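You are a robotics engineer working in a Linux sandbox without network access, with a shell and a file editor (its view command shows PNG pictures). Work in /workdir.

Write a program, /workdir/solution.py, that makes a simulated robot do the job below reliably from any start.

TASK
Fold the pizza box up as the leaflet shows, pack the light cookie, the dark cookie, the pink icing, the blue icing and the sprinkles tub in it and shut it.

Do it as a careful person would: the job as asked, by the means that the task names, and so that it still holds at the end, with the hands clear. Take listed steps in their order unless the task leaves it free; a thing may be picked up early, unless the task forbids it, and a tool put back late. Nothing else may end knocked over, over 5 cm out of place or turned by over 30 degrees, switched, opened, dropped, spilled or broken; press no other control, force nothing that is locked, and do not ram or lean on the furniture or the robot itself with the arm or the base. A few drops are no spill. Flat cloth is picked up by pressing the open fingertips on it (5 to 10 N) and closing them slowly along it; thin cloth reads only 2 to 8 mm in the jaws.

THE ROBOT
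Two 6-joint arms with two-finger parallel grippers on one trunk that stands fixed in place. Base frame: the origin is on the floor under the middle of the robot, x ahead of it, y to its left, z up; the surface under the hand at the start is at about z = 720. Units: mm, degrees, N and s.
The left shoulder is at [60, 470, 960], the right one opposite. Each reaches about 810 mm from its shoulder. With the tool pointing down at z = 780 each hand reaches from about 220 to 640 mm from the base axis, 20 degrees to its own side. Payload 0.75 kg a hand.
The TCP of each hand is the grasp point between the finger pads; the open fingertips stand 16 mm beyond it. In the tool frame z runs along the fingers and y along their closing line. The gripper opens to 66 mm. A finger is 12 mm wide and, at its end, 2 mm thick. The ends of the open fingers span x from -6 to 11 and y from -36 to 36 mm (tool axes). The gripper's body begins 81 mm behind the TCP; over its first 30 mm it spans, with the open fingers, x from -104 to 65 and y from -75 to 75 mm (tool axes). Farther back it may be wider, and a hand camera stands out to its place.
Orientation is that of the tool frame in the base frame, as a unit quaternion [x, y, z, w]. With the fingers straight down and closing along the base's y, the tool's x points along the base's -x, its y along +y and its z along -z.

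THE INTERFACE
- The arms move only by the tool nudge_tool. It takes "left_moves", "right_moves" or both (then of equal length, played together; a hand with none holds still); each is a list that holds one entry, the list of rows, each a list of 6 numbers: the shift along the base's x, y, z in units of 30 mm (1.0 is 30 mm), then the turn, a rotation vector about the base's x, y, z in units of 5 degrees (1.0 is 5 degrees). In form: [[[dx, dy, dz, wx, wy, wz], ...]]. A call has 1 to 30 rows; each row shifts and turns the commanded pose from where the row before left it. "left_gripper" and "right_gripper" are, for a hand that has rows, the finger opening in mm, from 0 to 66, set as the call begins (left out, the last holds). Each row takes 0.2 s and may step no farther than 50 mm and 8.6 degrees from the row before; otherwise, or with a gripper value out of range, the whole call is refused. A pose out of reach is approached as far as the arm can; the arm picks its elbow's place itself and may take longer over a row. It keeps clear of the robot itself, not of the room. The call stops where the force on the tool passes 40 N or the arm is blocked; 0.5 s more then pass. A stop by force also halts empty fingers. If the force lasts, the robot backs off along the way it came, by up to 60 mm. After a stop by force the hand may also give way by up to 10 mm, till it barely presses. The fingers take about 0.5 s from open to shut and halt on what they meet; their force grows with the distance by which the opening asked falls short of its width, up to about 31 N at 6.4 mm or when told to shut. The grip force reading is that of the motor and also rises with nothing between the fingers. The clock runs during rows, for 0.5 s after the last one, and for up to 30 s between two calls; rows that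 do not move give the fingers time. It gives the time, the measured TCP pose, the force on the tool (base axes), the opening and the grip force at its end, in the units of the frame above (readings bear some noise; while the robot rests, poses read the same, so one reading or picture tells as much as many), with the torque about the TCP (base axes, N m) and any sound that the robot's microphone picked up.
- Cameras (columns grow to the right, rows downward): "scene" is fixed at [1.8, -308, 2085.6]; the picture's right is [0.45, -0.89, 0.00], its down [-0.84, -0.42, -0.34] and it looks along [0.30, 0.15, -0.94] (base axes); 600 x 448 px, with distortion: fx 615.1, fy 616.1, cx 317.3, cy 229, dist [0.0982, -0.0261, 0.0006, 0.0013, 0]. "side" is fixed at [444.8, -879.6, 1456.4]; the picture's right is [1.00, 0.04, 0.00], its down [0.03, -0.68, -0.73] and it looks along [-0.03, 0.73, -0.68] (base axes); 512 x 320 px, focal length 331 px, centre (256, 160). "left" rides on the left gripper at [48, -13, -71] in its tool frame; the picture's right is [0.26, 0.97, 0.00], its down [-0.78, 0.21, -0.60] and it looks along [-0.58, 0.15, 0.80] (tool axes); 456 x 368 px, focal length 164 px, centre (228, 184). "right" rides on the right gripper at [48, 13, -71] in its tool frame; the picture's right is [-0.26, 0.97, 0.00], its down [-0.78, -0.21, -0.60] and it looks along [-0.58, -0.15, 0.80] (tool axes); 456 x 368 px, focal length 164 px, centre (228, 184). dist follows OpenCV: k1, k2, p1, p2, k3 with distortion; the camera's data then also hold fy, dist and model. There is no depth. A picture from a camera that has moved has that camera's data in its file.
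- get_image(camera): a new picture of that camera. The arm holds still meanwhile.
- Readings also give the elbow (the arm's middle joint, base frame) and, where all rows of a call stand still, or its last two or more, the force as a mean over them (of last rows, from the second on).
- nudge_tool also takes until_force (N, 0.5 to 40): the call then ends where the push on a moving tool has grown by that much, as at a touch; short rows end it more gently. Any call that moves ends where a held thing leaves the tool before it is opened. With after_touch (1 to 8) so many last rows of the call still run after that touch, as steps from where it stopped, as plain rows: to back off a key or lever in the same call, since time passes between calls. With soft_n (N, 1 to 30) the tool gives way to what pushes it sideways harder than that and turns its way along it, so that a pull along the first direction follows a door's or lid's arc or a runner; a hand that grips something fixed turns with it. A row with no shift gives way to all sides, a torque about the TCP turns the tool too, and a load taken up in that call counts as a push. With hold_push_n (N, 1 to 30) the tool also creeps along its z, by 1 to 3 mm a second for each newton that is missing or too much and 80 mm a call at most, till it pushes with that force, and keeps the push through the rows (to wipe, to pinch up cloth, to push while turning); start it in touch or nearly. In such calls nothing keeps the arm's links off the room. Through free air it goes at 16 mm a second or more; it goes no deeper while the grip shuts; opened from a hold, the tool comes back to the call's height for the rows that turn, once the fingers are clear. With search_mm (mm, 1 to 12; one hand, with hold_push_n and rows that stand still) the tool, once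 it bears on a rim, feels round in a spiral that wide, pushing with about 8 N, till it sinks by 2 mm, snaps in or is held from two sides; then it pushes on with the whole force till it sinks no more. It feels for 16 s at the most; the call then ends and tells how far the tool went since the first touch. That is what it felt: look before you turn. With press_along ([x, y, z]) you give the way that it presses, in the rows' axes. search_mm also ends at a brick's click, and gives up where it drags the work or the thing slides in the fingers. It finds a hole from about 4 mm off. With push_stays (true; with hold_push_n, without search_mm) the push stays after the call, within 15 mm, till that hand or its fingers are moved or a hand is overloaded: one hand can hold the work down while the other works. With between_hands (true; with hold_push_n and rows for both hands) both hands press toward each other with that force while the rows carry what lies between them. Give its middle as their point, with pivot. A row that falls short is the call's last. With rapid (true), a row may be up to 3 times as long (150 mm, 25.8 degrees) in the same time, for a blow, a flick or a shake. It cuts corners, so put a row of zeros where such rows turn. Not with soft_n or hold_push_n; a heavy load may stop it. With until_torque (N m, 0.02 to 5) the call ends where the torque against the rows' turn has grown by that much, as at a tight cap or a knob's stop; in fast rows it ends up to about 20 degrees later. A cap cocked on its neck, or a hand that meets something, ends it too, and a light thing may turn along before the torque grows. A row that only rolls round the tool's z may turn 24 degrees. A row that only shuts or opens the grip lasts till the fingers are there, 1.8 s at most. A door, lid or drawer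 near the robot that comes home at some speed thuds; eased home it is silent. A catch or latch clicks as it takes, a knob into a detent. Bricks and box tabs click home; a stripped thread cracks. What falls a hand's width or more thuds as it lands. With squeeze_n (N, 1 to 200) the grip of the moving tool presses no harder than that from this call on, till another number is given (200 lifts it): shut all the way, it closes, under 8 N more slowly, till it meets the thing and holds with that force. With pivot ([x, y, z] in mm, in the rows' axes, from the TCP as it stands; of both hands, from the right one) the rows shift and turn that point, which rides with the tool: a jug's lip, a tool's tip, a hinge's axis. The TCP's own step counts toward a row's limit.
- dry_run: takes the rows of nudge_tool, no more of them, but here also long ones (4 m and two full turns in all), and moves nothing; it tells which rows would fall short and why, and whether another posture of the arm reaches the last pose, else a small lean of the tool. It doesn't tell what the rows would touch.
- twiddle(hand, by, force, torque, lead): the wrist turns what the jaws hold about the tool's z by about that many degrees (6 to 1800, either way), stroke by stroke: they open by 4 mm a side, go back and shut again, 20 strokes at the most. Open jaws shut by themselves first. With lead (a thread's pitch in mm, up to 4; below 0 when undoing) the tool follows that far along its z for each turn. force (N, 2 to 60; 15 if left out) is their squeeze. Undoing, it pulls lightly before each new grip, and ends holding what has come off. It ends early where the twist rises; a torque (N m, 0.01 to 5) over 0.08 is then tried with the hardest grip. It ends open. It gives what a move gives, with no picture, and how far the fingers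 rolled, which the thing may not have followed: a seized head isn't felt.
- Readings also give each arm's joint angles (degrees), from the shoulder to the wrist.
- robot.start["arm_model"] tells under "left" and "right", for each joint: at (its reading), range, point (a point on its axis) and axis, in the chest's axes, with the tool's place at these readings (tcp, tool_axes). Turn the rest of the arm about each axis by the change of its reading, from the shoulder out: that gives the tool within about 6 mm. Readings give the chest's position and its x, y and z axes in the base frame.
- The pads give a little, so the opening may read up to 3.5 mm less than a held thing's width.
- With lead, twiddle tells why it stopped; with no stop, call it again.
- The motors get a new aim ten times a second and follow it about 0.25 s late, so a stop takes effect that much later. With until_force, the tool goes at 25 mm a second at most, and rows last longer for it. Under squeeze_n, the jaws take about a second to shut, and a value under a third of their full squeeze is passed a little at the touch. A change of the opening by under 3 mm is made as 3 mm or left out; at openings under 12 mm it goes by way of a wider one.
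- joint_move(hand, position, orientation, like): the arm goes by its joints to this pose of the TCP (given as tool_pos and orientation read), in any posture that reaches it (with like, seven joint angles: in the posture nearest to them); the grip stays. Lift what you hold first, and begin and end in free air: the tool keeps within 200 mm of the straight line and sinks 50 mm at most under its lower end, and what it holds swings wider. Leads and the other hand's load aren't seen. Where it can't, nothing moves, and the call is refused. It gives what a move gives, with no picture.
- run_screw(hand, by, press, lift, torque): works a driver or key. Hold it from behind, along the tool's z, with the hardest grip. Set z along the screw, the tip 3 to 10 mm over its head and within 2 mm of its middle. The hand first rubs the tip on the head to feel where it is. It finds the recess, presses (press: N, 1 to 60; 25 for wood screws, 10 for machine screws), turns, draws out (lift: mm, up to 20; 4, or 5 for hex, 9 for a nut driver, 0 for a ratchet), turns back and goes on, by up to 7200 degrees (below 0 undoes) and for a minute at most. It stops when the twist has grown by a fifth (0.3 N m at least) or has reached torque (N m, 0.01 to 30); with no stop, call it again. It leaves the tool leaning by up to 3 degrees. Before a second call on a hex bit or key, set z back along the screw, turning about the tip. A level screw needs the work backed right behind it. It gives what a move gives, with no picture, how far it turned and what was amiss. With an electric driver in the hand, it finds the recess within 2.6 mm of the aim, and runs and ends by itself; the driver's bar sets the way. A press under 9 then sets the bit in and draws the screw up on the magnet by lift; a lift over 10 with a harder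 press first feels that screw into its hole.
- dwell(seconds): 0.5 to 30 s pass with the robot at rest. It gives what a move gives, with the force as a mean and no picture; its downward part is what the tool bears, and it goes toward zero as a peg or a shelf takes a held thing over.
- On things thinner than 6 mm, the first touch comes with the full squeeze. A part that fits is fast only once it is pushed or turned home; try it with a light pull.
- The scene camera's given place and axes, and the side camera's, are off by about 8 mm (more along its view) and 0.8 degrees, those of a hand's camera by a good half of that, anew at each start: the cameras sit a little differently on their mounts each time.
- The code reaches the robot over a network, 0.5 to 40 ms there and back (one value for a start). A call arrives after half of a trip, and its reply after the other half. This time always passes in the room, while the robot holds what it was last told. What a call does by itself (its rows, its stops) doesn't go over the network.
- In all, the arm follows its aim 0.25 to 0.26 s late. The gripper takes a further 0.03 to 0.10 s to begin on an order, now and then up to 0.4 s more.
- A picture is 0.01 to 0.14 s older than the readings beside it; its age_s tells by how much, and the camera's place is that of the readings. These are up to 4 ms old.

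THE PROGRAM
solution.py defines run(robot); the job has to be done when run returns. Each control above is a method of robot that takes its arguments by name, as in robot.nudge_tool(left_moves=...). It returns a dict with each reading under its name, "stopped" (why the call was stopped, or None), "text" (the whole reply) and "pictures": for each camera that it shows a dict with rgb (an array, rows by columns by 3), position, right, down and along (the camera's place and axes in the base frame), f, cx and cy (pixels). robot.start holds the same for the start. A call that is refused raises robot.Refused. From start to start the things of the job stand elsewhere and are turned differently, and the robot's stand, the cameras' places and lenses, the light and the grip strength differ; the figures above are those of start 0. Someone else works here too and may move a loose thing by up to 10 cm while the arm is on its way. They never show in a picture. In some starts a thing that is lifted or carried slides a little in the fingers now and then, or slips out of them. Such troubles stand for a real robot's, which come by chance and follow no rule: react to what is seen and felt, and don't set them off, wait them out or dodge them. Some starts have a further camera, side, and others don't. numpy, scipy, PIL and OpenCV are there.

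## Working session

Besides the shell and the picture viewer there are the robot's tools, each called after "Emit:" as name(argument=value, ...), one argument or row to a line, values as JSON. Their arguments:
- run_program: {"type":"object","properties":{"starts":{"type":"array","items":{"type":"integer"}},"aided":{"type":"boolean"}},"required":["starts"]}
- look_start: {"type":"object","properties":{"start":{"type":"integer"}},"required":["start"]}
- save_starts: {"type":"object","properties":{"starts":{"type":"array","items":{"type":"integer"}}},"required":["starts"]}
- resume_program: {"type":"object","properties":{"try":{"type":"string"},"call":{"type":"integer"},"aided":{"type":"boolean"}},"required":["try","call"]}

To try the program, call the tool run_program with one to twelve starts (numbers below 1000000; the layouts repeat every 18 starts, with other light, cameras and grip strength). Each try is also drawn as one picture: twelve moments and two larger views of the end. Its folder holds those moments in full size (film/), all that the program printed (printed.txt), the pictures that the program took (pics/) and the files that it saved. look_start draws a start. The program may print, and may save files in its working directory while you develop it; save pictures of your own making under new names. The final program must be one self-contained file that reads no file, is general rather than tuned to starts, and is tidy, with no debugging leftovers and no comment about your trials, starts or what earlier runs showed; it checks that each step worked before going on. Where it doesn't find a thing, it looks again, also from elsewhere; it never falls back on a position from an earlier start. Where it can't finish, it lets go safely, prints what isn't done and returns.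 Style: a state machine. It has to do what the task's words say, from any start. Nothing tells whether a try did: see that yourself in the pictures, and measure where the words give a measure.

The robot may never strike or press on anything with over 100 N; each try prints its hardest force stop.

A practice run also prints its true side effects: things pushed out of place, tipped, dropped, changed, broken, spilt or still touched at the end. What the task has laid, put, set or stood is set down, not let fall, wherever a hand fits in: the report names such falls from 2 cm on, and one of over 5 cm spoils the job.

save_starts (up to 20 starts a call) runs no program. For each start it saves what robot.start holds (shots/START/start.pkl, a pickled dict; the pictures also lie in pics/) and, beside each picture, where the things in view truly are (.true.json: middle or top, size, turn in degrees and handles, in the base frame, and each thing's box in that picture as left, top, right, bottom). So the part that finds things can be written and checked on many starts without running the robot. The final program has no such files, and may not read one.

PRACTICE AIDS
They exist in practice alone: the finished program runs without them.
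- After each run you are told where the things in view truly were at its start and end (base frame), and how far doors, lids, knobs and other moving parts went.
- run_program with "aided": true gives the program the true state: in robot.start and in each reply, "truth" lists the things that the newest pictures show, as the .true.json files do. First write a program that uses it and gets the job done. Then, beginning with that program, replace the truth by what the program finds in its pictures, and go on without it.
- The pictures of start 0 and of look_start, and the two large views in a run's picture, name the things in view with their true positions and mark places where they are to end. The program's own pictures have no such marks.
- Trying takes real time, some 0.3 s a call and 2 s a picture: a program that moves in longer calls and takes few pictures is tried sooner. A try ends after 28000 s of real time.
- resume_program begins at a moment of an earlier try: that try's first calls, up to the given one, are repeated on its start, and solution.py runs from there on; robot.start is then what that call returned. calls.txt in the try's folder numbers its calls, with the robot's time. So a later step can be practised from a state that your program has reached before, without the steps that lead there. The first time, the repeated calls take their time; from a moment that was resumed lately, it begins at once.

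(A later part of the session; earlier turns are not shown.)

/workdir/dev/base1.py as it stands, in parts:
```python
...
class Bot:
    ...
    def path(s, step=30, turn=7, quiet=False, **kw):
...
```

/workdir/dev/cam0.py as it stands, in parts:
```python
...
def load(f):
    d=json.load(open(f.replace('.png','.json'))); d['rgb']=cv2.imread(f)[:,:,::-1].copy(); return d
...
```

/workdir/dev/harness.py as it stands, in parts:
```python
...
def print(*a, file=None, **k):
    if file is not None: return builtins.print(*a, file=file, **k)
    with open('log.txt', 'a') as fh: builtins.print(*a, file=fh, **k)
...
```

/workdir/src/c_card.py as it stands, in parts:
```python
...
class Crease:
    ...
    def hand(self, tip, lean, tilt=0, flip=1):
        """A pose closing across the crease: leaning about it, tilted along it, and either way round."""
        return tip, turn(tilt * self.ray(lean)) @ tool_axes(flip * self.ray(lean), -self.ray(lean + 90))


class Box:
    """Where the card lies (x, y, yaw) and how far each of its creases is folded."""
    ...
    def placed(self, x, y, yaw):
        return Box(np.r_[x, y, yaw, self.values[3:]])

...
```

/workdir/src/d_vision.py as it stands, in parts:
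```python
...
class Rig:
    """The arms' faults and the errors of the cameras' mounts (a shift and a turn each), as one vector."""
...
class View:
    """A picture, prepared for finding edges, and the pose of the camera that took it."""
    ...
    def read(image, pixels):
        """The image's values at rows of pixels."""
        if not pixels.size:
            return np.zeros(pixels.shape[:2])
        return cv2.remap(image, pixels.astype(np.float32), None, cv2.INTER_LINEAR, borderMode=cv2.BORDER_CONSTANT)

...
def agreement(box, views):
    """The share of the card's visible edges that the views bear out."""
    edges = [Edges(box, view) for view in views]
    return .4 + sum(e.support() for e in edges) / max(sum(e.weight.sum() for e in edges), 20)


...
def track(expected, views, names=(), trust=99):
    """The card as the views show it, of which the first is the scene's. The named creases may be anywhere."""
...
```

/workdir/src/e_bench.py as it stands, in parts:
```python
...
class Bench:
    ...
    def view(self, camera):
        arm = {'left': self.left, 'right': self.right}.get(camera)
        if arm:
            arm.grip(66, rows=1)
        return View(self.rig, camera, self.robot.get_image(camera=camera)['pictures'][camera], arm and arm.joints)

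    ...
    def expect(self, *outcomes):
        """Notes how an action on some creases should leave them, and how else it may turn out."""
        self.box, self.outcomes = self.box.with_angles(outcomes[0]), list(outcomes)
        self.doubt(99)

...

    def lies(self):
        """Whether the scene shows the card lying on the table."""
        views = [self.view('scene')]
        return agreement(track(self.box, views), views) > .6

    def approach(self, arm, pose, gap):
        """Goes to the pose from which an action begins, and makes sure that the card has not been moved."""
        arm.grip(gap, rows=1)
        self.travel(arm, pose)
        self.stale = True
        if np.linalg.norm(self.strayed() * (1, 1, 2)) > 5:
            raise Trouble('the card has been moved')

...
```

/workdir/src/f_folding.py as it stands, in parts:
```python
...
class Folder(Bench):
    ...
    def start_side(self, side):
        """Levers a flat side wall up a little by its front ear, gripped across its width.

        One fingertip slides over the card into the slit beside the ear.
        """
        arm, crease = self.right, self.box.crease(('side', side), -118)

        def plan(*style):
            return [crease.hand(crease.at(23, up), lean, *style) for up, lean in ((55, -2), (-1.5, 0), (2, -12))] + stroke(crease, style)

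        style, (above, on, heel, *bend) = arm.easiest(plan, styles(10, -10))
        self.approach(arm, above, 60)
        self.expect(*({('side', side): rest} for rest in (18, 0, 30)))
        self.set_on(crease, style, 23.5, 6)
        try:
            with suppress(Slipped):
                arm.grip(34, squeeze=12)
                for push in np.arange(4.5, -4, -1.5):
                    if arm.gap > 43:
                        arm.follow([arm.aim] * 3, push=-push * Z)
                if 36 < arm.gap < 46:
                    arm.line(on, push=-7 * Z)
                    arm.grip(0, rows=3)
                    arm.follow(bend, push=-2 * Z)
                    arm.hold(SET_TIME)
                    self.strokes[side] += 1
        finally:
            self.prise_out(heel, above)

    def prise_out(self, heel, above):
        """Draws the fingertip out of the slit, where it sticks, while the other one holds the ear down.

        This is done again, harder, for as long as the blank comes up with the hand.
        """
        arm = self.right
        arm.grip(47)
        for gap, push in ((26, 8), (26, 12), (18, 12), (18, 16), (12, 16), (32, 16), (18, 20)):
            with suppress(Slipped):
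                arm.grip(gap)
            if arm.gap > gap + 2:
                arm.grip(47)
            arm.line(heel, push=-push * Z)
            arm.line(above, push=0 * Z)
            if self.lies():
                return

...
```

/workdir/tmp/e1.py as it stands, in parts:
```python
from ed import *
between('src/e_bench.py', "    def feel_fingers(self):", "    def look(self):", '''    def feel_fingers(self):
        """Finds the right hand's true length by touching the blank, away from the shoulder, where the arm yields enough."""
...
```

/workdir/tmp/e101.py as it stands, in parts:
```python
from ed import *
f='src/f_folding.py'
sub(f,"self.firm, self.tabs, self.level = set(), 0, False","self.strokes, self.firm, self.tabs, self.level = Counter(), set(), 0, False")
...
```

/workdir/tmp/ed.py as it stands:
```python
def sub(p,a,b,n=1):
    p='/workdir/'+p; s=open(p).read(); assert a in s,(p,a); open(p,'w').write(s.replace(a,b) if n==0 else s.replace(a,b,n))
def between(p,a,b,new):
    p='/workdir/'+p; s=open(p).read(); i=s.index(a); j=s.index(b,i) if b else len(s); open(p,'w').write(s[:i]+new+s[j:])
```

Emit:
run_program(
  starts=[194,126,163,165,167,169],
  aided=true,
)

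```text
start 194: the program ran to its end; ended at 245 s after 175 calls; force stops 0; side effects: none; picture: runs/109_start194/film.png
truly, at the start (base frame, mm): pizza box middle [443.0, -315.0, 721.0], turned -171.0 degrees; light cookie middle [367.0, 118.0, 732.0], turned -105.0 degrees; pizza box inside top [444.0, -317.0, 723.0], turned -171.0 degrees; dark cookie middle [360.0, 41.0, 732.0], turned -85.0 degrees; pink icing middle [452.0, 96.0, 735.0], turned -105.0 degrees; blue icing middle [442.0, 20.0, 735.0], turned -105.0 degrees; sprinkles tub middle [522.0, 38.0, 735.0], turned -105.0 degrees; teal party tray middle [437.0, 60.0, 725.0], turned -105.0 degrees; pizza box right front ear middle [310.0, -213.0, 721.0], turned to -0.0 degrees (shut 90.0, open 0.0); pizza box front wall middle [424.0, -196.0, 721.0], turned to -0.0 degrees (shut 90.0, open 0.0); pizza box wall top middle [420.0, -169.0, 721.0], turned to -0.0 degrees (shut 90.0, open 0.0); pizza box inner wall middle [416.0, -143.0, 721.0], turned to 0.0 degrees (shut 90.0, open 0.0); pizza box right side middle [329.0, -334.0, 721.0], turned to 0.0 degrees (shut 90.0, open 0.0); pizza box left front ear middle [538.0, -176.0, 721.0], turned to -0.0 degrees (shut 90.0, open 0.0); pizza box left side middle [558.0, -297.0, 721.0], turned to 0.0 degrees (shut 90.0, open 0.0); pizza box right back ear middle [348.0, -452.0, 721.0], turned to 0.0 degrees (shut 90.0, open 0.0)
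truly, at the end (base frame, mm): pizza box middle [415.0, -324.0, 722.0], turned 167.0 degrees; light cookie middle [367.0, 118.0, 732.0], turned -105.0 degrees; pizza box inside top [414.0, -326.0, 723.0], turned 167.0 degrees; dark cookie middle [360.0, 41.0, 732.0], turned -85.0 degrees; pink icing middle [452.0, 96.0, 735.0], turned -105.0 degrees; blue icing middle [442.0, 20.0, 735.0], turned -105.0 degrees; sprinkles tub middle [522.0, 38.0, 735.0], turned -105.0 degrees; pizza box lid flap middle [338.0, -663.0, 722.0], turned to 0.0 degrees (shut 90.0, open 0.0); pizza box left lid wing middle [465.0, -581.0, 722.0], turned to 0.1 degrees (shut 90.0, open 0.0); pizza box lid middle [362.0, -555.0, 721.0], turned to 0.1 degrees (shut 90.0, open 0.0); pizza box right lid wing middle [258.0, -534.0, 722.0], turned to 0.2 degrees (shut 90.0, open 0.0); pizza box left back ear middle [498.0, -467.0, 732.0], turned to 1.0 degrees (shut 90.0, open 0.0); pizza box back wall middle [388.0, -442.0, 722.0], turned to -0.0 degrees (shut 90.0, open 0.0); pizza box right back ear middle [277.0, -416.0, 729.0], turned to 0.0 degrees (shut 90.0, open 0.0); lighting board middle [585.0, 565.0, 767.0], turned -180.0 degrees; teal party tray middle [437.0, 60.0, 725.0], turned -105.0 degrees
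truly, parts that move: pizza box right front ear turns from 90 (shut) to 0 (open) degrees: -0 at the start, -3.4 to 0.3 on the way, -0.7 at the end; pizza box front wall turns from 90 (shut) to 0 (open) degrees: -0 at the start, -2.9 to 0.7 on the way, -0.4 at the end; pizza box wall top turns from 90 (shut) to 0 (open) degrees: -0 at the start, -0 to 1.4 on the way, 1.1 at the end; pizza box inner wall turns from 90 (shut) to 0 (open) degrees: 0 at the start, 0 to 0.7 on the way, 0.7 at the end; pizza box right side turns from 90 (shut) to 0 (open) degrees: 0 at the start, 0 to 46.3 on the way, 19.2 at the end; pizza box left front ear turns from 90 (shut) to 0 (open) degrees: -0 at the start, -1.5 to 2 on the way, 0.3 at the end; pizza box left side turns from 90 (shut) to 0 (open) degrees: 0 at the start, 0 to 46.2 on the way, 24.4 at the end; pizza box right back ear turns from 90 (shut) to 0 (open) degrees: 0 at the start, 0 to 0 on the way, 0 at the end

start 126: the program ran to its end; ended at 231 s after 157 calls; force stops 0; side effects: none; picture: runs/109_start126/film.png
truly, at the start (base frame, mm): pizza box middle [364.0, -161.0, 721.0], turned 161.0 degrees; light cookie middle [333.0, 193.0, 732.0], turned -90.0 degrees; pizza box inside top [363.0, -163.0, 723.0], turned 161.0 degrees; dark cookie middle [345.0, 117.0, 732.0], turned -70.0 degrees; pink icing middle [420.0, 193.0, 735.0], turned -90.0 degrees; blue icing middle [430.0, 117.0, 735.0], turned -90.0 degrees; sprinkles tub middle [503.0, 155.0, 735.0], turned -90.0 degrees; pizza box right side middle [255.0, -124.0, 721.0], turned to 0.0 degrees (shut 90.0, open 0.0); pizza box front wall middle [403.0, -47.0, 721.0], turned to -0.0 degrees (shut 90.0, open 0.0);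 pizza box right front ear middle [294.0, -8.0, 721.0], turned to -0.0 degrees (shut 90.0, open 0.0); pizza box wall top middle [412.0, -21.0, 721.0], turned to -0.0 degrees (shut 90.0, open 0.0); pizza box inner wall middle [420.0, 4.0, 721.0], turned to 0.0 degrees (shut 90.0, open 0.0); pizza box left side middle [474.0, -199.0, 721.0], turned to 0.0 degrees (shut 90.0, open 0.0); pizza box back wall middle [325.0, -276.0, 721.0], turned to -0.0 degrees (shut 90.0, open 0.0); pizza box right back ear middle [216.0, -238.0, 721.0], turned to 0.0 degrees (shut 90.0, open 0.0); pizza box left front ear middle [513.0, -83.0, 721.0], turned to -0.0 degrees (shut 90.0, open 0.0)
truly, at the end (base frame, mm): pizza box middle [393.0, -302.0, 722.0], turned 160.0 degrees; light cookie middle [333.0, 193.0, 732.0], turned -90.0 degrees; pizza box inside top [393.0, -304.0, 723.0], turned 160.0 degrees; dark cookie middle [345.0, 117.0, 732.0], turned -70.0 degrees; pink icing middle [420.0, 193.0, 735.0], turned -90.0 degrees; blue icing middle [430.0, 117.0, 735.0], turned -90.0 degrees; sprinkles tub middle [503.0, 155.0, 735.0], turned -90.0 degrees; pizza box left lid wing middle [413.0, -563.0, 722.0], turned to 0.3 degrees (shut 90.0, open 0.0); pizza box lid flap middle [277.0, -629.0, 722.0], turned to 0.1 degrees (shut 90.0, open 0.0); pizza box lid middle [314.0, -525.0, 722.0], turned to -0.1 degrees (shut 90.0, open 0.0); pizza box left back ear middle [460.0, -453.0, 732.0], turned to 0.2 degrees (shut 90.0, open 0.0); teal party tray middle [415.0, 155.0, 725.0], turned -90.0 degrees; pizza box right lid wing middle [213.0, -493.0, 722.0], turned to 0.0 degrees (shut 90.0, open 0.0); pizza box back wall middle [353.0, -416.0, 722.0], turned to 0.1 degrees (shut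 90.0, open 0.0); pizza box right back ear middle [245.0, -377.0, 729.0], turned to 0.0 degrees (shut 90.0, open 0.0); pizza box left side middle [500.0, -340.0, 732.0], turned to 25.1 degrees (shut 90.0, open 0.0)
truly, parts that move: pizza box right side turns from 90 (shut) to 0 (open) degrees: 0 at the start, 0 to 45.3 on the way, 18.7 at the end; pizza box front wall turns from 90 (shut) to 0 (open) degrees: -0 at the start, -4.3 to 0.7 on the way, -0.1 at the end; pizza box right front ear turns from 90 (shut) to 0 (open) degrees: -0 at the start, -3 to 0.7 on the way, 0.6 at the end; pizza box wall top turns from 90 (shut) to 0 (open) degrees: -0 at the start, -0 to 1.5 on the way, 1 at the end; pizza box inner wall turns from 90 (shut) to 0 (open) degrees: 0 at the start, 0 to 1 on the way, 0.9 at the end; pizza box left side turns from 90 (shut) to 0 (open) degrees: 0 at the start, 0 to 47 on the way, 25.1 at the end; pizza box back wall turns from 90 (shut) to 0 (open) degrees: -0 at the start, -0.1 to 0.6 on the way, 0.1 at the end; pizza box right back ear turns from 90 (shut) to 0 (open) degrees: 0 at the start, 0 to 0 on the way, 0 at the end

start 163: the program ran to its end; ended at 238 s after 160 calls; force stops 0; side effects: none; picture: runs/109_start163/film.png
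truly, at the start (base frame, mm): pizza box middle [375.0, -152.0, 721.0], turned 146.0 degrees; light cookie middle [334.0, 212.0, 732.0], turned -92.0 degrees; pizza box inside top [374.0, -153.0, 723.0], turned 146.0 degrees; dark cookie middle [344.0, 136.0, 732.0], turned -72.0 degrees; pink icing middle [421.0, 209.0, 735.0], turned -92.0 degrees; blue icing middle [429.0, 133.0, 735.0], turned -92.0 degrees; sprinkles tub middle [503.0, 168.0, 735.0], turned -92.0 degrees; pizza box right side middle [280.0, -86.0, 721.0], turned to 0.0 degrees (shut 90.0, open 0.0); pizza box right front ear middle [349.0, 15.0, 721.0], turned to 0.0 degrees (shut 90.0, open 0.0); pizza box right back ear middle [212.0, -186.0, 721.0], turned to 0.0 degrees (shut 90.0, open 0.0); teal party tray middle [415.0, 171.0, 725.0], turned -92.0 degrees; pizza box front wall middle [444.0, -52.0, 721.0], turned to -0.0 degrees (shut 90.0, open 0.0); pizza box wall top middle [459.0, -29.0, 721.0], turned to -0.0 degrees (shut 90.0, open 0.0); pizza box back wall middle [307.0, -251.0, 721.0], turned to -0.0 degrees (shut 90.0, open 0.0); pizza box inner wall middle [474.0, -7.0, 721.0], turned to -0.0 degrees (shut 90.0, open 0.0); pizza box left side middle [471.0, -217.0, 721.0], turned to -0.0 degrees (shut 90.0, open 0.0)
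truly, at the end (base frame, mm): pizza box middle [411.0, -323.0, 722.0], turned 159.0 degrees; light cookie middle [334.0, 212.0, 732.0], turned -92.0 degrees; pizza box inside top [410.0, -325.0, 723.0], turned 159.0 degrees; dark cookie middle [344.0, 136.0, 732.0], turned -72.0 degrees; pink icing middle [421.0, 209.0, 735.0], turned -92.0 degrees; blue icing middle [429.0, 133.0, 735.0], turned -92.0 degrees; sprinkles tub middle [503.0, 168.0, 735.0], turned -92.0 degrees; pizza box left lid wing middle [424.0, -585.0, 722.0], turned to 0.1 degrees (shut 90.0, open 0.0); pizza box lid flap middle [287.0, -647.0, 722.0], turned to 0.2 degrees (shut 90.0, open 0.0); pizza box lid middle [326.0, -544.0, 722.0], turned to -0.0 degrees (shut 90.0, open 0.0); pizza box left back ear middle [473.0, -476.0, 732.0], turned to 0.8 degrees (shut 90.0, open 0.0); teal party tray middle [415.0, 171.0, 725.0], turned -92.0 degrees; pizza box right lid wing middle [226.0, -509.0, 722.0], turned to 0.1 degrees (shut 90.0, open 0.0); pizza box back wall middle [367.0, -436.0, 722.0], turned to 0.1 degrees (shut 90.0, open 0.0); pizza box right back ear middle [261.0, -394.0, 729.0], turned to -0.1 degrees (shut 90.0, open 0.0); pizza box left side middle [517.0, -364.0, 732.0], turned to 24.7 degrees (shut 90.0, open 0.0)
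truly, parts that move: pizza box right side turns from 90 (shut) to 0 (open) degrees: 0 at the start, 0 to 45.4 on the way, 18.7 at the end; pizza box right front ear turns from 90 (shut) to 0 (open) degrees: 0 at the start, -5.7 to 1.3 on the way, -0.6 at the end; pizza box right back ear turns from 90 (shut) to 0 (open) degrees: 0 at the start, -0.1 to 0 on the way, -0.1 at the end; pizza box front wall turns from 90 (shut) to 0 (open) degrees: -0 at the start, -3.6 to 1.4 on the way, -0.3 at the end; pizza box wall top turns from 90 (shut) to 0 (open) degrees: -0 at the start, -0 to 1.9 on the way, 1.1 at the end; pizza box back wall turns from 90 (shut) to 0 (open) degrees: -0 at the start, -0.1 to 0.9 on the way, 0.1 at the end; pizza box inner wall turns from 90 (shut) to 0 (open) degrees: -0 at the start, -0 to 1.1 on the way, 1 at the end; pizza box left side turns from 90 (shut) to 0 (open) degrees: -0 at the start, -0 to 46.4 on the way, 24.7 at the end

start 165: the program ran to its end; ended at 294 s after 227 calls; force stops 0; side effects: none; picture: runs/109_start165/film.png
truly, at the start (base frame, mm): pizza box middle [413.0, -246.0, 721.0], turned 165.0 degrees; light cookie middle [524.0, 62.0, 732.0], turned 82.0 degrees; pizza box inside top [413.0, -248.0, 723.0], turned 165.0 degrees; dark cookie middle [523.0, 139.0, 732.0], turned 102.0 degrees; pink icing middle [438.0, 74.0, 735.0], turned 82.0 degrees; blue icing middle [439.0, 151.0, 735.0], turned 82.0 degrees; sprinkles tub middle [361.0, 123.0, 735.0], turned 82.0 degrees; pizza box left side middle [525.0, -275.0, 721.0], turned to 0.0 degrees (shut 90.0, open 0.0); pizza box front wall middle [444.0, -129.0, 721.0], turned to -0.0 degrees (shut 90.0, open 0.0); pizza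 box back wall middle [382.0, -363.0, 721.0], turned to -0.0 degrees (shut 90.0, open 0.0); pizza box left front ear middle [556.0, -157.0, 721.0], turned to -0.0 degrees (shut 90.0, open 0.0); pizza box wall top middle [451.0, -103.0, 721.0], turned to -0.0 degrees (shut 90.0, open 0.0); pizza box right side middle [301.0, -217.0, 721.0], turned to 0.0 degrees (shut 90.0, open 0.0); pizza box left back ear middle [494.0, -392.0, 721.0], turned to 0.0 degrees (shut 90.0, open 0.0); pizza box inner wall middle [457.0, -77.0, 721.0], turned to 0.0 degrees (shut 90.0, open 0.0); pizza box right front ear middle [332.0, -98.0, 721.0], turned to -0.0 degrees (shut 90.0, open 0.0)
truly, at the end (base frame, mm): pizza box middle [410.0, -298.0, 722.0], turned 163.0 degrees; light cookie middle [524.0, 62.0, 732.0], turned 82.0 degrees; pizza box inside top [409.0, -300.0, 723.0], turned 163.0 degrees; dark cookie middle [523.0, 139.0, 732.0], turned 102.0 degrees; pink icing middle [438.0, 74.0, 735.0], turned 82.0 degrees; blue icing middle [439.0, 151.0, 735.0], turned 82.0 degrees; sprinkles tub middle [361.0, 123.0, 735.0], turned 82.0 degrees; pizza box lid flap middle [307.0, -629.0, 722.0], turned to 0.2 degrees (shut 90.0, open 0.0); pizza box left lid wing middle [440.0, -558.0, 722.0], turned to 0.1 degrees (shut 90.0, open 0.0); pizza box lid middle [340.0, -524.0, 722.0], turned to -0.1 degrees (shut 90.0, open 0.0); pizza box left back ear middle [482.0, -446.0, 732.0], turned to 0.8 degrees (shut 90.0, open 0.0); pizza box right lid wing middle [238.0, -495.0, 722.0], turned to 0.1 degrees (shut 90.0, open 0.0); pizza box back wall middle [374.0, -413.0, 722.0], turned to 0.1 degrees (shut 90.0, open 0.0); teal party tray middle [448.0, 111.0, 725.0], turned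 82.0 degrees; lighting board middle [535.0, 615.0, 767.0], turned -180.0 degrees; pizza box right back ear middle [265.0, -379.0, 729.0], turned to -0.1 degrees (shut 90.0, open 0.0)
truly, parts that move: pizza box left side turns from 90 (shut) to 0 (open) degrees: 0 at the start, 0 to 45.9 on the way, 24.2 at the end; pizza box front wall turns from 90 (shut) to 0 (open) degrees: -0 at the start, -3.7 to 0.6 on the way, -0.4 at the end; pizza box back wall turns from 90 (shut) to 0 (open) degrees: -0 at the start, -0.3 to 0.5 on the way, 0.1 at the end; pizza box left front ear turns from 90 (shut) to 0 (open) degrees: -0 at the start, -1.5 to 2.3 on the way, 1.1 at the end; pizza box wall top turns from 90 (shut) to 0 (open) degrees: -0 at the start, -0 to 1.4 on the way, 1 at the end; pizza box right side turns from 90 (shut) to 0 (open) degrees: 0 at the start, 0 to 44.7 on the way, 18.5 at the end; pizza box left back ear turns from 90 (shut) to 0 (open) degrees: 0 at the start, 0 to 0.9 on the way, 0.8 at the end; pizza box inner wall turns from 90 (shut) to 0 (open) degrees: 0 at the start, 0 to 0.7 on the way, 0.7 at the end

start 167: the program ran to its end; ended at 257 s after 180 calls; force stops 0; side effects: none; picture: runs/109_start167/film.png
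truly, at the start (base frame, mm): pizza box middle [317.0, -240.0, 721.0], turned -147.0 degrees; light cookie middle [415.0, 145.0, 732.0], turned -109.0 degrees; pizza box inside top [318.0, -241.0, 723.0], turned -147.0 degrees; dark cookie middle [402.0, 69.0, 732.0], turned -89.0 degrees; pink icing middle [497.0, 118.0, 735.0], turned -109.0 degrees; blue icing middle [483.0, 42.0, 735.0], turned -109.0 degrees; sprinkles tub middle [564.0, 55.0, 735.0], turned -109.0 degrees; pizza box left side middle [414.0, -177.0, 721.0], turned to 0.0 degrees (shut 90.0, open 0.0); pizza box left back ear middle [479.0, -279.0, 721.0], turned to 0.0 degrees (shut 90.0, open 0.0); pizza box back wall middle [382.0, -341.0, 721.0], turned to -0.0 degrees (shut 90.0, open 0.0); pizza box left front ear middle [348.0, -74.0, 721.0], turned to -0.0 degrees (shut 90.0, open 0.0); pizza box front wall middle [252.0, -138.0, 721.0], turned to -0.0 degrees (shut 90.0, open 0.0); teal party tray middle [480.0, 83.0, 725.0], turned -109.0 degrees; pizza box wall top middle [237.0, -115.0, 721.0], turned to -0.0 degrees (shut 90.0, open 0.0); pizza box right side middle [219.0, -302.0, 721.0], turned to 0.0 degrees (shut 90.0, open 0.0); pizza box left lid wing middle [535.0, -385.0, 721.0], turned to 0.0 degrees (shut 90.0, open 0.0)
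truly, at the end (base frame, mm): pizza box middle [411.0, -324.0, 722.0], turned 169.0 degrees; light cookie middle [415.0, 145.0, 732.0], turned -109.0 degrees; pizza box inside top [411.0, -326.0, 723.0], turned 169.0 degrees; dark cookie middle [402.0, 69.0, 732.0], turned -89.0 degrees; pink icing middle [497.0, 118.0, 735.0], turned -109.0 degrees; blue icing middle [483.0, 42.0, 735.0], turned -109.0 degrees; sprinkles tub middle [564.0, 55.0, 735.0], turned -109.0 degrees; pizza box lid flap middle [344.0, -665.0, 722.0], turned to 0.1 degrees (shut 90.0, open 0.0); pizza box left lid wing middle [469.0, -580.0, 722.0], turned to 0.1 degrees (shut 90.0, open 0.0); pizza box lid middle [366.0, -556.0, 722.0], turned to -0.1 degrees (shut 90.0, open 0.0); pizza box right lid wing middle [261.0, -539.0, 722.0], turned to 0.1 degrees (shut 90.0, open 0.0); pizza box left back ear middle [499.0, -464.0, 732.0], turned to 0.4 degrees (shut 90.0, open 0.0); pizza box back wall middle [388.0, -443.0, 722.0], turned to 0.2 degrees (shut 90.0, open 0.0); pizza box right back ear middle [276.0, -420.0, 729.0], turned to 0.1 degrees (shut 90.0, open 0.0); lighting board middle [535.0, 615.0, 767.0], turned -180.0 degrees; teal party tray middle [480.0, 83.0, 725.0], turned -109.0 degrees
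truly, parts that move: pizza box left side turns from 90 (shut) to 0 (open) degrees: 0 at the start, -0.1 to 46.2 on the way, 24.5 at the end; pizza box left back ear turns from 90 (shut) to 0 (open) degrees: 0 at the start, 0 to 0.5 on the way, 0.4 at the end; pizza box back wall turns from 90 (shut) to 0 (open) degrees: -0 at the start, -0.1 to 0.8 on the way, 0.2 at the end; pizza box left front ear turns from 90 (shut) to 0 (open) degrees: -0 at the start, -1.9 to 1.5 on the way, 0.6 at the end; pizza box front wall turns from 90 (shut) to 0 (open) degrees: -0 at the start, -3.7 to 0.5 on the way, -0.4 at the end; pizza box wall top turns from 90 (shut) to 0 (open) degrees: -0 at the start, -0 to 2 on the way, 1.1 at the end; pizza box right side turns from 90 (shut) to 0 (open) degrees: 0 at the start, -0.1 to 45.2 on the way, 18.6 at the end; pizza box left lid wing turns from 90 (shut) to 0 (open) degrees: 0 at the start, 0 to 0.1 on the way, 0.1 at the end

start 169: the program ran to its end; ended at 232 s after 165 calls; force stops 0; side effects: none; picture: runs/109_start169/film.png
truly, at the start (base frame, mm): pizza box middle [494.0, -320.0, 721.0], turned -154.0 degrees; light cookie middle [333.0, 93.0, 732.0], turned -90.0 degrees; pizza box inside top [495.0, -322.0, 723.0], turned -154.0 degrees; dark cookie middle [345.0, 17.0, 732.0], turned -70.0 degrees; pink icing middle [420.0, 93.0, 735.0], turned -90.0 degrees; blue icing middle [430.0, 17.0, 735.0], turned -90.0 degrees; sprinkles tub middle [503.0, 55.0, 735.0], turned -90.0 degrees; teal party tray middle [415.0, 55.0, 725.0], turned -90.0 degrees; pizza box right side middle [390.0, -371.0, 721.0], turned to 0.0 degrees (shut 90.0, open 0.0); pizza box back wall middle [547.0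, -429.0, 721.0], turned to -0.0 degrees (shut 90.0, open 0.0); pizza box front wall middle [442.0, -212.0, 721.0], turned to -0.0 degrees (shut 90.0, open 0.0); pizza box right back ear middle [442.0, -479.0, 721.0], turned to 0.0 degrees (shut 90.0, open 0.0); pizza box right front ear middle [337.0, -260.0, 721.0], turned to -0.0 degrees (shut 90.0, open 0.0); pizza box wall top middle [430.0, -187.0, 721.0], turned to -0.0 degrees (shut 90.0, open 0.0); pizza box inner wall middle [418.0, -163.0, 721.0], turned to 0.0 degrees (shut 90.0, open 0.0); pizza box left side middle [598.0, -270.0, 721.0], turned to 0.0 degrees (shut 90.0, open 0.0)
truly, at the end (base frame, mm): pizza box middle [399.0, -323.0, 722.0], turned 169.0 degrees; light cookie middle [333.0, 93.0, 732.0], turned -90.0 degrees; pizza box inside top [399.0, -324.0, 723.0], turned 169.0 degrees; dark cookie middle [345.0, 17.0, 732.0], turned -70.0 degrees; pink icing middle [420.0, 93.0, 735.0], turned -90.0 degrees; blue icing middle [430.0, 17.0, 735.0], turned -90.0 degrees; sprinkles tub middle [503.0, 55.0, 735.0], turned -90.0 degrees; pizza box lid flap middle [333.0, -664.0, 722.0], turned to 0.1 degrees (shut 90.0, open 0.0); pizza box left lid wing middle [457.0, -578.0, 722.0], turned to 0.1 degrees (shut 90.0, open 0.0); pizza box lid middle [354.0, -555.0, 721.0], turned to 0.0 degrees (shut 90.0, open 0.0); pizza box right lid wing middle [250.0, -538.0, 722.0], turned to 0.1 degrees (shut 90.0, open 0.0); pizza box left back ear middle [487.0, -462.0, 732.0], turned to 0.7 degrees (shut 90.0, open 0.0); pizza box back wall middle [376.0, -441.0, 722.0], turned to 0.0 degrees (shut 90.0, open 0.0); pizza box right back ear middle [264.0, -419.0, 729.0], turned to -0.0 degrees (shut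 90.0, open 0.0); teal party tray middle [415.0, 55.0, 725.0], turned -90.0 degrees; lighting board middle [585.0, 565.0, 767.0], turned -180.0 degrees
truly, parts that move: pizza box right side turns from 90 (shut) to 0 (open) degrees: 0 at the start, 0 to 45.5 on the way, 18.7 at the end; pizza box back wall turns from 90 (shut) to 0 (open) degrees: -0 at the start, -0 to 0.7 on the way, 0 at the end; pizza box front wall turns from 90 (shut) to 0 (open) degrees: -0 at the start, -3.1 to 0.6 on the way, -0.3 at the end; pizza box right back ear turns from 90 (shut) to 0 (open) degrees: 0 at the start, 0 to 0 on the way, -0 at the end; pizza box right front ear turns from 90 (shut) to 0 (open) degrees: -0 at the start, -1.8 to 0.1 on the way, -0.8 at the end; pizza box wall top turns from 90 (shut) to 0 (open) degrees: -0 at the start, -0 to 1.3 on the way, 1 at the end; pizza box inner wall turns from 90 (shut) to 0 (open) degrees: 0 at the start, 0 to 0.6 on the way, 0.3 at the end; pizza box left side turns from 90 (shut) to 0 (open) degrees: 0 at the start, -0.1 to 46.2 on the way, 24.6 at the end
```

```bash
cd /workdir && for d in runs/109*; do echo $d; grep -E 'JUDGE|trouble|STOP|thud' $d/log.txt | cut -c1-120; done
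```

```text
runs/109_start126
JUDGE before agree 0.93 shift [ 0.3 -0.1  0. ] true z 722.0 tilt 0
JUDGE bare agree 0.94 shift [-5.7  7.6  0.5] true z 722.0 tilt 0
JUDGE before agree 0.89 shift [0.1 0.1 0.1] true z 722.0 tilt 0
JUDGE bare agree 0.89 shift [ 4.6 -3.7 -1.2] true z 722.0 tilt 0
runs/109_start163
JUDGE before agree 0.92 shift [ 0.2  0.2 -0.1] true z 722.0 tilt 0
JUDGE bare agree 0.41 shift [ 10.  -13.7  -1.2] true z 787.0 tilt 19
JUDGE after agree 0.95 shift [-1.4  0.2  0.1] true z 722.0 tilt 0
JUDGE before agree 0.93 shift [0.  0.1 0.1] true z 722.0 tilt 0
JUDGE bare agree 0.92 shift [ 4.  -4.3 -0.9] true z 722.0 tilt 0
runs/109_start165
JUDGE before agree 0.93 shift [0.2 0.1 0.2] true z 721.0 tilt 0
JUDGE bare agree 0.92 shift [-7.1  1.3 -0.3] true z 722.0 tilt 0
JUDGE before agree 0.88 shift [ 0.1 -0.   0.2] true z 722.0 tilt 0
JUDGE bare agree 0.90 shift [ 2.6 -3.5 -1.1] true z 722.0 tilt 0
runs/109_start167
JUDGE before agree 0.88 shift [ 0.5 -0.2  0.4] true z 721.0 tilt 0
JUDGE bare agree 0.88 shift [0.6 4.5 0.8] true z 722.0 tilt 0
JUDGE before agree 0.84 shift [ 0.1 -0.   0.1] true z 722.0 tilt 0
JUDGE bare agree 0.84 shift [ 2.6 -5.6 -1.1] true z 722.0 tilt 0
runs/109_start169
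JUDGE before agree 0.95 shift [ 0.  -0.2  0. ] true z 722.0 tilt 0
JUDGE bare agree 0.96 shift [-0.7  1.1  0.8] true z 721.0 tilt 0
JUDGE before agree 0.94 shift [0.1 0.  0.2] true z 721.0 tilt 0
JUDGE bare agree 0.95 shift [ 4.7 -6.  -1.5] true z 722.0 tilt 0
runs/109_start194
JUDGE before agree 0.96 shift [ 0.1 -0.  -0.1] true z 722.0 tilt 0
JUDGE bare agree 0.96 shift [1.6 2.9 0.3] true z 722.0 tilt 0
JUDGE before agree 0.91 shift [ 0.3 -0.   0.2] true z 722.0 tilt 0
JUDGE bare agree 0.91 shift [ 7.1 -6.6 -1. ] true z 722.0 tilt 0
```

```bash
cd /workdir && cat > tmp/hang.py <<'E'
import glob, json, pickle, cv2, numpy as np
exec(''.join(open(f).read() for f in sorted(glob.glob('src/*.py'))))
with open('runs/109_start194/looks.pkl','rb') as f:
    L=[]
    while True:
        try: L.append(pickle.load(f))
        except Exception: break
R=[l for l in L if l['kind']=='lies'][1]
rig=Rig.__new__(Rig); rig.values,rig.nominal=R['rig'],R['nominal']
p0=R['views'][0][1]
box=Box(R['expected']).placed(405,-321,168)
for fn in ['runs/103_start194/pics/136_scene.png']+sorted(glob.glob('runs/104*/pics/*scene.png'))[-1:]+sorted(glob.glob('runs/107*/pics/*scene.png'))[-9:]:
    v=[View(rig,'scene',{**p0,'rgb':cv2.imread(fn)[...,::-1]})]
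    print(fn, round(agreement(track(box,v),v),2))
E
python3 tmp/hang.py
```

```text
runs/103_start194/pics/136_scene.png 0.96
runs/104_start194/pics/164_scene.png 0.43
runs/107_start194/pics/165_scene.png 0.43
runs/107_start194/pics/167_scene.png 0.39
runs/107_start194/pics/169_scene.png 0.96
runs/107_start194/pics/171_scene.png 0.66
runs/107_start194/pics/173_scene.png 0.96
runs/107_start194/pics/175_scene.png 0.94
runs/107_start194/pics/177_scene.png 0.96
runs/107_start194/pics/179_scene.png 0.95
runs/107_start194/pics/181_scene.png 0.96
```

```bash
cd /workdir && python3 - <<'E'
import sys; sys.path.insert(0,'tmp')
from ed import *
between('src/e_bench.py','    def lies','    def approach','''    def likeness(self):
        """How well the scene bears out that the card lies on the table, wherever that is."""
        views = [self.view('scene')]
        return agreement(track(self.box, views), views)

''')
sub('src/f_folding.py','''        self.approach(arm, above, 60)
        self.expect(*({('side', side): rest} for rest in (18, 0, 30)))
''','''        self.approach(arm, above, 60)
        lying = self.likeness()
        self.expect(*({('side', side): rest} for rest in (18, 0, 30)))
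''')
sub('src/f_folding.py','self.prise_out(heel, above)','self.prise_out(heel, above, lying)')
sub('src/f_folding.py','def prise_out(self, heel, above):','def prise_out(self, heel, above, lying):')
sub('src/f_folding.py','if self.lies():','if self.likeness() > .8 * lying:')
sub('src/f_folding.py','This is done again, harder, for as long as the blank comes up with the hand.','This is done again, harder, while the blank comes up with the hand and so looks less as it did when lying.')
E
cat src/g_packing.py src/d_with_things.py
```

```text
# ---------------------------------------------------------------------------------------- packing

GRIP_HEIGHT = 5         # of the fingertips over the floor on which a thing stands


class Packer(Folder):
    """Finds the five things and sets them in the box, with whichever hand reaches."""

    def __init__(self, robot):
        super().__init__(robot)
        self.places, self.taken_at, self.lifted, self.fallen = {}, {}, None, False

    def in_box(self, point, inset):
        return abs((point - self.box.middle) @ self.box.axes)[:2].max() < 80 - inset

    def in_tray(self, point):
        """How far inside the tray's rim a point is."""
        return cv2.pointPolygonTest(self.tray, tuple(point[:2]), True)

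    def on_floor(self, point):
        """The point of the box's floor, the tray or the table that is under this one."""
        return vec(*point[:2], TABLE + (BOX_FLOOR if self.in_box(point, -10) else TRAY_FLOOR * (self.in_tray(point) > 0)))

    def find_things(self):
        """Finds the things in a view of the scene; for what that doesn't show, the hands' cameras look too."""
        view = self.view('scene')
        self.tray = find_tray(view)
        seen = {thing: find_thing(view, thing, *WORKTOP) for thing in THINGS}
        piled = self.pile(view, seen[self.lifted]) if seen.get(self.lifted) is not None else {}
        for arm, target in ((self.left, vec(*self.tray.mean(0), TABLE)), (self.right, self.box.middle),
                            (self.left, vec(300, 100, TABLE)), (self.right, vec(330, -330, TABLE))):
            missing = [thing for thing in THINGS if seen[thing] is None and thing not in piled]
            if not missing:
                break
            with suppress(Unreachable):
                self.travel(arm, arm.easiest(
                    lambda heading, lean: [gazing(target, turn(heading * Z) @ turn(lean * Y) @ DOWN, 300)],
                    grid((0, 40, -40), (0, -20)))[1][0])
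                view = self.view(arm.hand)
                seen.update({thing: find_thing(view, thing, *WORKTOP) for thing in missing})
                self.park(arm)
        for thing in THINGS:
            if seen[thing] is None and thing not in piled:
                raise Trouble(f'the {thing.name} is not to be seen')
        self.places = {thing: piled[thing] if thing in piled else self.on_floor(seen[thing]) for thing in THINGS}

    def pile(self, view, place):
        """If the thing last lifted lies on others: their places, and its own at the height at which they prop it."""
        top, level = self.lifted, self.on_floor(place)[2]
        for _ in range(2):
            beyond = {thing: np.linalg.norm((place - self.places[thing])[:2]) - thing.radius for thing in THINGS if thing != top}
            under = [thing for thing in beyond if beyond[thing] < top.radius - 6]
            if not under:
                return {}
            height = level + max(thing.height * top.radius / (top.radius + max(beyond[thing], 0)) for thing in under)
            place = place + (view.eye - place) * (height - place[2]) / (view.eye[2] - place[2])
        return {top: place, **{thing: self.places[thing] for thing in under}}

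    def gap_around(self, thing, point):
        """How much room the thing would have at this point from the other things."""
        return min(np.linalg.norm((point - place)[:2]) - other.radius - thing.radius
                   for other, place in self.places.items() if other != thing)

    def packed(self, thing):
        return self.in_box(self.places[thing], thing.radius - 2) and self.gap_around(thing, self.places[thing]) > -8

    def slot(self, thing):
        """The thing's own place in the box; if another thing lies there, the roomiest place."""
        own = self.box.at(*thing.slot, BOX_FLOOR)
        others = [self.box.at(*xy, BOX_FLOOR) for xy in grid(*[np.linspace(-1, 1, 21) * (72 - thing.radius)] * 2)]
        return own if self.gap_around(thing, own) > 4 else max(others, key=lambda place: self.gap_around(thing, place))

    def free_spots(self, thing):
        """Free places on the tray and the table, those first that lie best for both hands."""
        card = self.box.points()[:, :2]
        spots = [self.on_floor(vec(*xy, 0)) for xy in grid(np.arange(325, 521, 15), np.arange(-130, 131, 15))]
        spots = [spot for spot in spots if abs(self.in_tray(spot)) > thing.radius + 16 and self.gap_around(thing, spot) > 20
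                 and np.linalg.norm(card - spot[:2], axis=1).min() > thing.radius + 25 and not self.in_box(spot, -20)]
        return sorted(spots, key=lambda spot: max(np.linalg.norm(spot - shoulder) for shoulder in SHOULDER.values()))

    def stance(self, arm, thing, point, tilt, headings, gap):
        """The best heading for a hand that comes down round the thing at this point, so tilted and so far open."""
        def plan(heading):
            return [(point + z * Z, turn(heading * Z) @ turn(tilt * Y) @ DOWN) for z in (0, 65)]

        def clear(poses):
            tip, R = poses[0]
            ends, back = tip + np.outer(FLIPS, R[:, 1]) * (gap / 2 + 2), np.arange(0, 61, 10)
            apart = (ends[:, None] - np.outer(back, R[:, 2]))[:, :, None] - card
            apart[..., 2] = np.maximum(apart[..., 2], 0)
            return (self.body_room(poses[0]) > 8
                    and min(self.gap_around(thing, end) for end in ends) + thing.radius > 8
                    and (np.linalg.norm(apart, axis=3).min(2) > 5 + back / 5).all())

        card = self.box.points()
        (heading,), poses = arm.easiest(plan, grid(headings), clear, 0)
        return heading, poses

    def route(self, arm, thing, start, goal):
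        """The hand's orientations for taking a thing and for setting it down; it tilts only as far as its reach asks."""
        best, least = None, 0
        for tilt in (0, -14, 14, -26, 26, -35):
            with suppress(Unreachable):
                heading, taking = self.stance(arm, thing, start, tilt, np.arange(0, 360, 15), 66)
                _, setting = self.stance(arm, thing, goal, tilt, heading + np.arange(-90, 91, 15), 2 * thing.radius + 9)
                ease = min(map(arm.margin, taking + setting + between(taking[1], setting[1], 8)))
                if ease > least:
                    best, least = (taking[0][1], setting[0][1]), ease + 2 if ease < 9 else np.inf
        if best is None:
            raise Unreachable(f'the {arm.hand} hand cannot move the {thing.name}')
        return best

    def pack(self, thing):
        """Sets a thing in the box; where neither hand reaches both, one hand first brings it within the other's reach."""
        start, slot = self.places[thing], self.slot(thing)
        self.fallen = False
        for arm in (self.left, self.right):
            with suppress(Unreachable):
                return self.transfer(arm, thing, slot, *self.route(arm, thing, start, slot))
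        for spot in self.free_spots(thing)[:18:3]:
            with suppress(Unreachable):
                self.route(self.right, thing, spot, slot)
                return self.transfer(self.left, thing, spot, *self.route(self.left, thing, start, spot))
        raise Unreachable(f'neither hand can bring the {thing.name} to the box')

    def take_thing(self, arm, thing, R):
        """Centres the open hand over a thing by its camera, feels for the floor and grips it gently."""
        place = self.places[thing]
        self.approach(arm, (place + 55 * Z, R), 66)
        for _ in range(4):
            arm.settle()
            seen = find_thing(self.view(arm.hand), thing, place[:2], (23, 23), place[2] - TABLE, BY_EITHER)
            if seen is None or np.linalg.norm(seen - place) > 20:
                raise Trouble(f'the {thing.name} has been moved')
            place, off = seen, np.linalg.norm((seen - arm.pose[0])[:2])
            arm.line((place + (thing.height + 12) * Z, R))
            if off < 2 and arm.pose[0][2] < place[2] + 45:
                break
        arm.settle()
        ground = self.on_floor(place)
        arm.line((ground + 8 * Z, R), step=10)
        arm.line((ground - 3 * Z, R), step=4)
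        floor = arm.pose[0][2] - ground[2]
        if floor > 10:
            raise Trouble(f'a finger has met the {thing.name}')
        arm.line((place + (floor + GRIP_HEIGHT) * Z, R))
        arm.grip(0, rows=8, squeeze=thing.squeeze)
        if not thing.narrowest < arm.gap < 2 * thing.radius + 6:
            raise Trouble(f'the fingers missed the {thing.name}')
        return floor

    def transfer(self, arm, thing, goal, taking, setting):
        """Carries a thing to a goal, no higher than the other things and the box's walls ask, and sets it down."""
        floor = self.take_thing(arm, thing, taking)
        self.lifted = thing
        start = self.taken_at[arm] = arm.aim
        end, card = goal + (floor + GRIP_HEIGHT) * Z, self.box.points()
        way = []
        for point, R in between(start, (end, setting), int(np.linalg.norm(end - start[0]) / 18) + 8):
            beside = np.maximum(np.linalg.norm((card - point)[:, :2], axis=1) - thing.radius - 14, 0)
            way.append((point + max(32, (card[:, 2] - TABLE + 8 - beside).max()) * Z, R))
        try:
            arm.line(way[0], step=12)
            arm.follow(way)
            arm.settle()
            arm.line((end - 2 * Z, setting), step=10)
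        except Slipped:
            del self.taken_at[arm]
            self.fallen = True
            raise
        arm.grip(2 * thing.radius + 9, rows=3)
        del self.taken_at[arm]
        arm.line((goal + 75 * Z, setting), step=15)
        self.park(arm)

    def put_back(self, arm):
        """Sets what the hand still holds down where it was taken."""
        if arm in self.taken_at:
            pose = self.taken_at.pop(arm)
            arm.line((vec(*arm.aim[0][:2], TABLE + 70), arm.aim[1]))
            arm.line(shifted(pose, 60 * Z))
            arm.line(pose, step=12)


# ---------------------------------------------------------------------------------------- shutting

TUCK = (-124, 100), (-110, 94), (-97, 86), (-88, 81), (-81, 78)    # y and z of the fingertips that turn the flap in
SHUT, AJAR = {'back': 87, 'lid': 89, 'flap': 90}, {'back': 30, 'lid': 38, 'flap': 60}


class Shutter(Packer):
    """The right hand swings the lid over from behind; the left holds the box and then tucks the flap in."""

    def __init__(self, robot):
        super().__init__(robot)
        self.pressed = False

    def things_show(self):
        view = self.view('scene')
        return any(find_thing(view, thing, self.box.middle[:2], (70, 70), BOX_FLOOR, BY_BOTH) is not None for thing in THINGS)

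    def on_lid(self, back, lid, out, off=0):
        """A point of the lid's outer face with its two creases at these angles."""
        return self.box.with_angles({'back': back}).crease('lid').at(out, -HALF_THICKNESS - off, lid)

    def from_behind(self, pitch, roll=0):
        """The orientation of a hand that points to the box's front and so steeply down."""
        return tool_axes(-self.box.axes[:, 0], -self.box.crease('back').ray(pitch)) @ turn(roll * Z)

    def from_front(self, y, z, pitch, heading, flip):
        """The pose of shut fingers that point into the box over its front wall."""
        pointing = self.box.axes @ turn(heading * Z) @ vec(0, *cos_sin(-pitch))
        return self.box.at(0, y, z), tool_axes(flip * self.box.axes[:, 1], pointing)

    def lid_swing(self):
        """The poses in which the fingers get behind the lid and push it two thirds shut."""
        def pose(back, lid, out, off=0):
            pitch = np.interp(back + lid, (90, 180), (40, 75))
            R = self.from_behind(pitch)
            return self.on_lid(back, lid, out, off) - np.interp(back + lid - pitch, (80, 100), (5.5, -5.5)) * R[:, 0], R

        back, lid = self.box['back'], min(self.box['lid'], 56)
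        return ([pose(back, lid, 225 - 2 * lid, 25 + max(lid, 0)), pose(back, lid, 160 - lid, 25)]
                + [pose(back + k * (90 - back), lid, 160 - lid, max(18 - 36 * k, 0)) for k in np.linspace(0, 1, 15)]
                + [pose(90, angle, 160 - angle) for angle in np.linspace(lid, 58, 16)])

    def lid_hold(self, roll):
        """The poses in which the fingers slide to the lid's hinge and spread there."""
        def pose(share, gap=0):
            lid, out, pitch = vec(58, 102, 63) + share * vec(2, -34, 7)
            return (self.on_lid(90, lid, out) - (gap / 2 + 5.5 - 4.5 * share) * self.from_behind(pitch)[:, 0],
                    self.from_behind(pitch, share * roll))

        return [pose(share) for share in np.linspace(0, 1, 16)], {gap: pose(1, gap) for gap in (15, 30, 45, 60)}

    def shut_lid(self):
        left, right = self.left, self.right

        def flat(lid, roll):
            return self.on_lid(89, lid + 1, 37), self.from_behind(lid, roll)

        def left_plan(*style):
            return [self.from_front(y, z, *style) for y, z in ((-92, 95), (-92, 50), (-140, 100), *TUCK, (-84, 68))]

        _, (above, pin, clear, *tuck, low) = left.easiest(left_plan, grid((48, 54), (12, 25), FLIPS))
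        outside, *swing = self.lid_swing()
        (roll,), _ = right.easiest(lambda roll: [outside, *swing, flat(61, roll), flat(90, roll)], [(90,), (-90,)])
        slide_back, spread = self.lid_hold(roll)
        self.approach(left, above, 0)
        left.line(pin, step=15)
        left.press(-10 * Z)
        self.approach(right, outside, 30)
        self.expect(SHUT, AJAR)
        self.pressed = False
        right.line(swing[0])
        right.follow(swing[1:])
        right.grip(0)
        right.follow(slide_back, push=-2 * Z)
        for gap, pose in spread.items():
            right.line(pose, gap=gap)
        right.line(flat(61, roll), swing=3)
        right.press(-12 * Z)
        left.shift(3 * Z, push=0 * Z)
        left.line(shifted(drawn_back(left.aim, 15), -15 * self.box.axes[:, 1]))
        left.line(clear)
        left.line(tuck[0])
        right.line(flat(70, roll), swing=3)
        left.follow(tuck[1:])
        right.line(flat(75, roll), swing=3)
        left.line(low, step=6)
        right.line(flat(80, roll), swing=3)
        left.line(shifted(drawn_back(left.aim, 50), -20 * self.box.axes[:, 1]), push=0 * Z)
        right.line(flat(90, roll), swing=2)
        right.hold(SET_TIME)
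        right.shift(70 * Z, push=0 * Z)
        self.park(left)

    def press_lid(self):
        """Presses the lid's front edge down flush."""
        arm = self.right

        def plan(heading, lean):
            return [(self.box.at(0, -68, z), turn(heading * Z) @ turn(lean * Y) @ DOWN) for z in (105, 50)]

        _, (above, on) = arm.easiest(plan, grid((0, 45), (0, -15, -30)))
        self.approach(arm, above, 0)
        self.expect({'back': 88, 'lid': 93})
        arm.line(on, step=8)
        arm.press(-10 * Z)
        arm.hold(SET_TIME)
        arm.line(above, push=0 * Z)
        self.pressed = True


# ---------------------------------------------------------------------------------------- seeing the things
# A colour is the logarithms of red to green, of blue to green and of brightness, against the table's grey.

Thing = namedtuple('Thing', 'name colour slot radius height narrowest seen_at squeeze')
COOKIE, TUB = (27, 16, 46, 13, 4), (21, 23, 18, 24, 6)
THINGS = [Thing('light cookie', (.21, -.43, .05), (36, 40), *COOKIE),
          Thing('dark cookie', (.29, -.12, -.86), (36, -36), *COOKIE),
          Thing('pink icing', (.39, .19, -.05), (-47, 52), *TUB),
          Thing('blue icing', (-.5, .25, .05), (-29, 2), *TUB),
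          Thing('sprinkles tub', (.12, -.85, .25), (-47, -48), *TUB)]
TEAL = (-.8, .02, -.3)
PALETTE = [thing.colour for thing in THINGS] + [TEAL, (-.45, .02, -.2), (0, 0, .2), (.03, -.04, -.5), (0, 0, -1.3)]
TRAY_FLOOR, BOX_FLOOR = 4, 3
WORKTOP = vec(440, -100), vec(235, 440)      # middle and half size of the region where things are sought
BY_COLOUR, BY_EITHER, BY_BOTH = (.25, .5), (1, .7), (1, 1.25)   # the outline's weight beside the colour, the least score


def coloured(view, colour):
    """Where in the picture this colour, from washed out to deep, is the nearest of the palette."""
    red, green, blue = np.moveaxis(np.log(view.rgb + 12.), 2, 0)
    seen = np.dstack([red - green, blue - green, green])
    grey = (np.hypot(red - green, blue - green) < .25) & (green > np.median(green))
    seen -= np.median(seen[grey], 0) if grey.any() else 0

    def miss(entries):
        return np.min([(((seen - entry) * (1, 1.3, .25)) ** 2).sum(2) for entry in entries], 0)

    shades = [vec(*colour) * (depth, depth, 1) + (0, 0, .4 * (1 - depth)) for depth in (.6, .8, 1, 1.5)]
    return (miss(shades) < np.minimum(miss(set(PALETTE) - {colour}), .4)).astype(np.float32)


def cells(middle, half, height):
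    """The places of a map's cells, a millimetre apart, at this height."""
    xs, ys = (np.arange(m - h, m + h + 1) for m, h in zip(middle, half))
    return np.dstack(np.meshgrid(xs, ys, [TABLE + height], indexing='ij'))


def find_thing(view, thing, middle, half, floor=TRAY_FLOOR, demand=BY_COLOUR):
    """Where a thing stands, as the place that most looks like a disc of its size and colour; None if there is none."""
    places = cells(middle, np.add(half, 40), floor + thing.seen_at)
    pixels, (x, y) = view.project(places), np.mgrid[-40:41, -40:41]
    beyond = np.hypot(x, y) - (thing.radius - 2)
    disc, ring = np.clip(.5 - beyond / 6, 0, 1), (beyond > 5) & (beyond < 12)
    tint = cv2.filter2D(view.read(coloured(view, thing.colour), pixels), -1, disc / disc.sum() - ring / ring.sum())
    along_x, along_y = np.gradient(cv2.GaussianBlur(view.read(np.log(view.rgb + 30.), pixels), (0, 0), 1), axis=(0, 1))
    edges = ((along_x + 1j * along_y) ** 2).sum(2)
    edges /= abs(edges) + .001
    rim = np.exp(2j * np.arctan2(y, x) - (beyond - .5) ** 2 / 5)
    outline = sum(cv2.filter2D(part(edges), -1, part(rim)) for part in (np.real, np.imag)) / abs(rim).sum()
    weight, least = demand
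    score = (tint + weight * outline)[40:-40, 40:-40]
    best = places[40:-40, 40:-40].reshape(-1, 3)[score.argmax()]
    return vec(*best[:2], TABLE + floor) if score.max() > least else None


def find_tray(view):
    """The tray's corners."""
    places = cells(*WORKTOP, 8)
    shown = view.read(coloured(view, TEAL), view.project(places))
    patches = cv2.findContours(cv2.morphologyEx((shown > .5).astype(np.uint8), cv2.MORPH_OPEN, np.ones((7, 7))),
                               cv2.RETR_EXTERNAL, cv2.CHAIN_APPROX_SIMPLE)[0]
    patches = [patch for patch in patches if cv2.contourArea(patch) > 1000]
    if not patches:
        raise Trouble('the tray is not to be seen')
    return (cv2.boxPoints(cv2.minAreaRect(np.concatenate(patches)))[:, ::-1] + places[0, 0, :2]).astype(np.float32)
```

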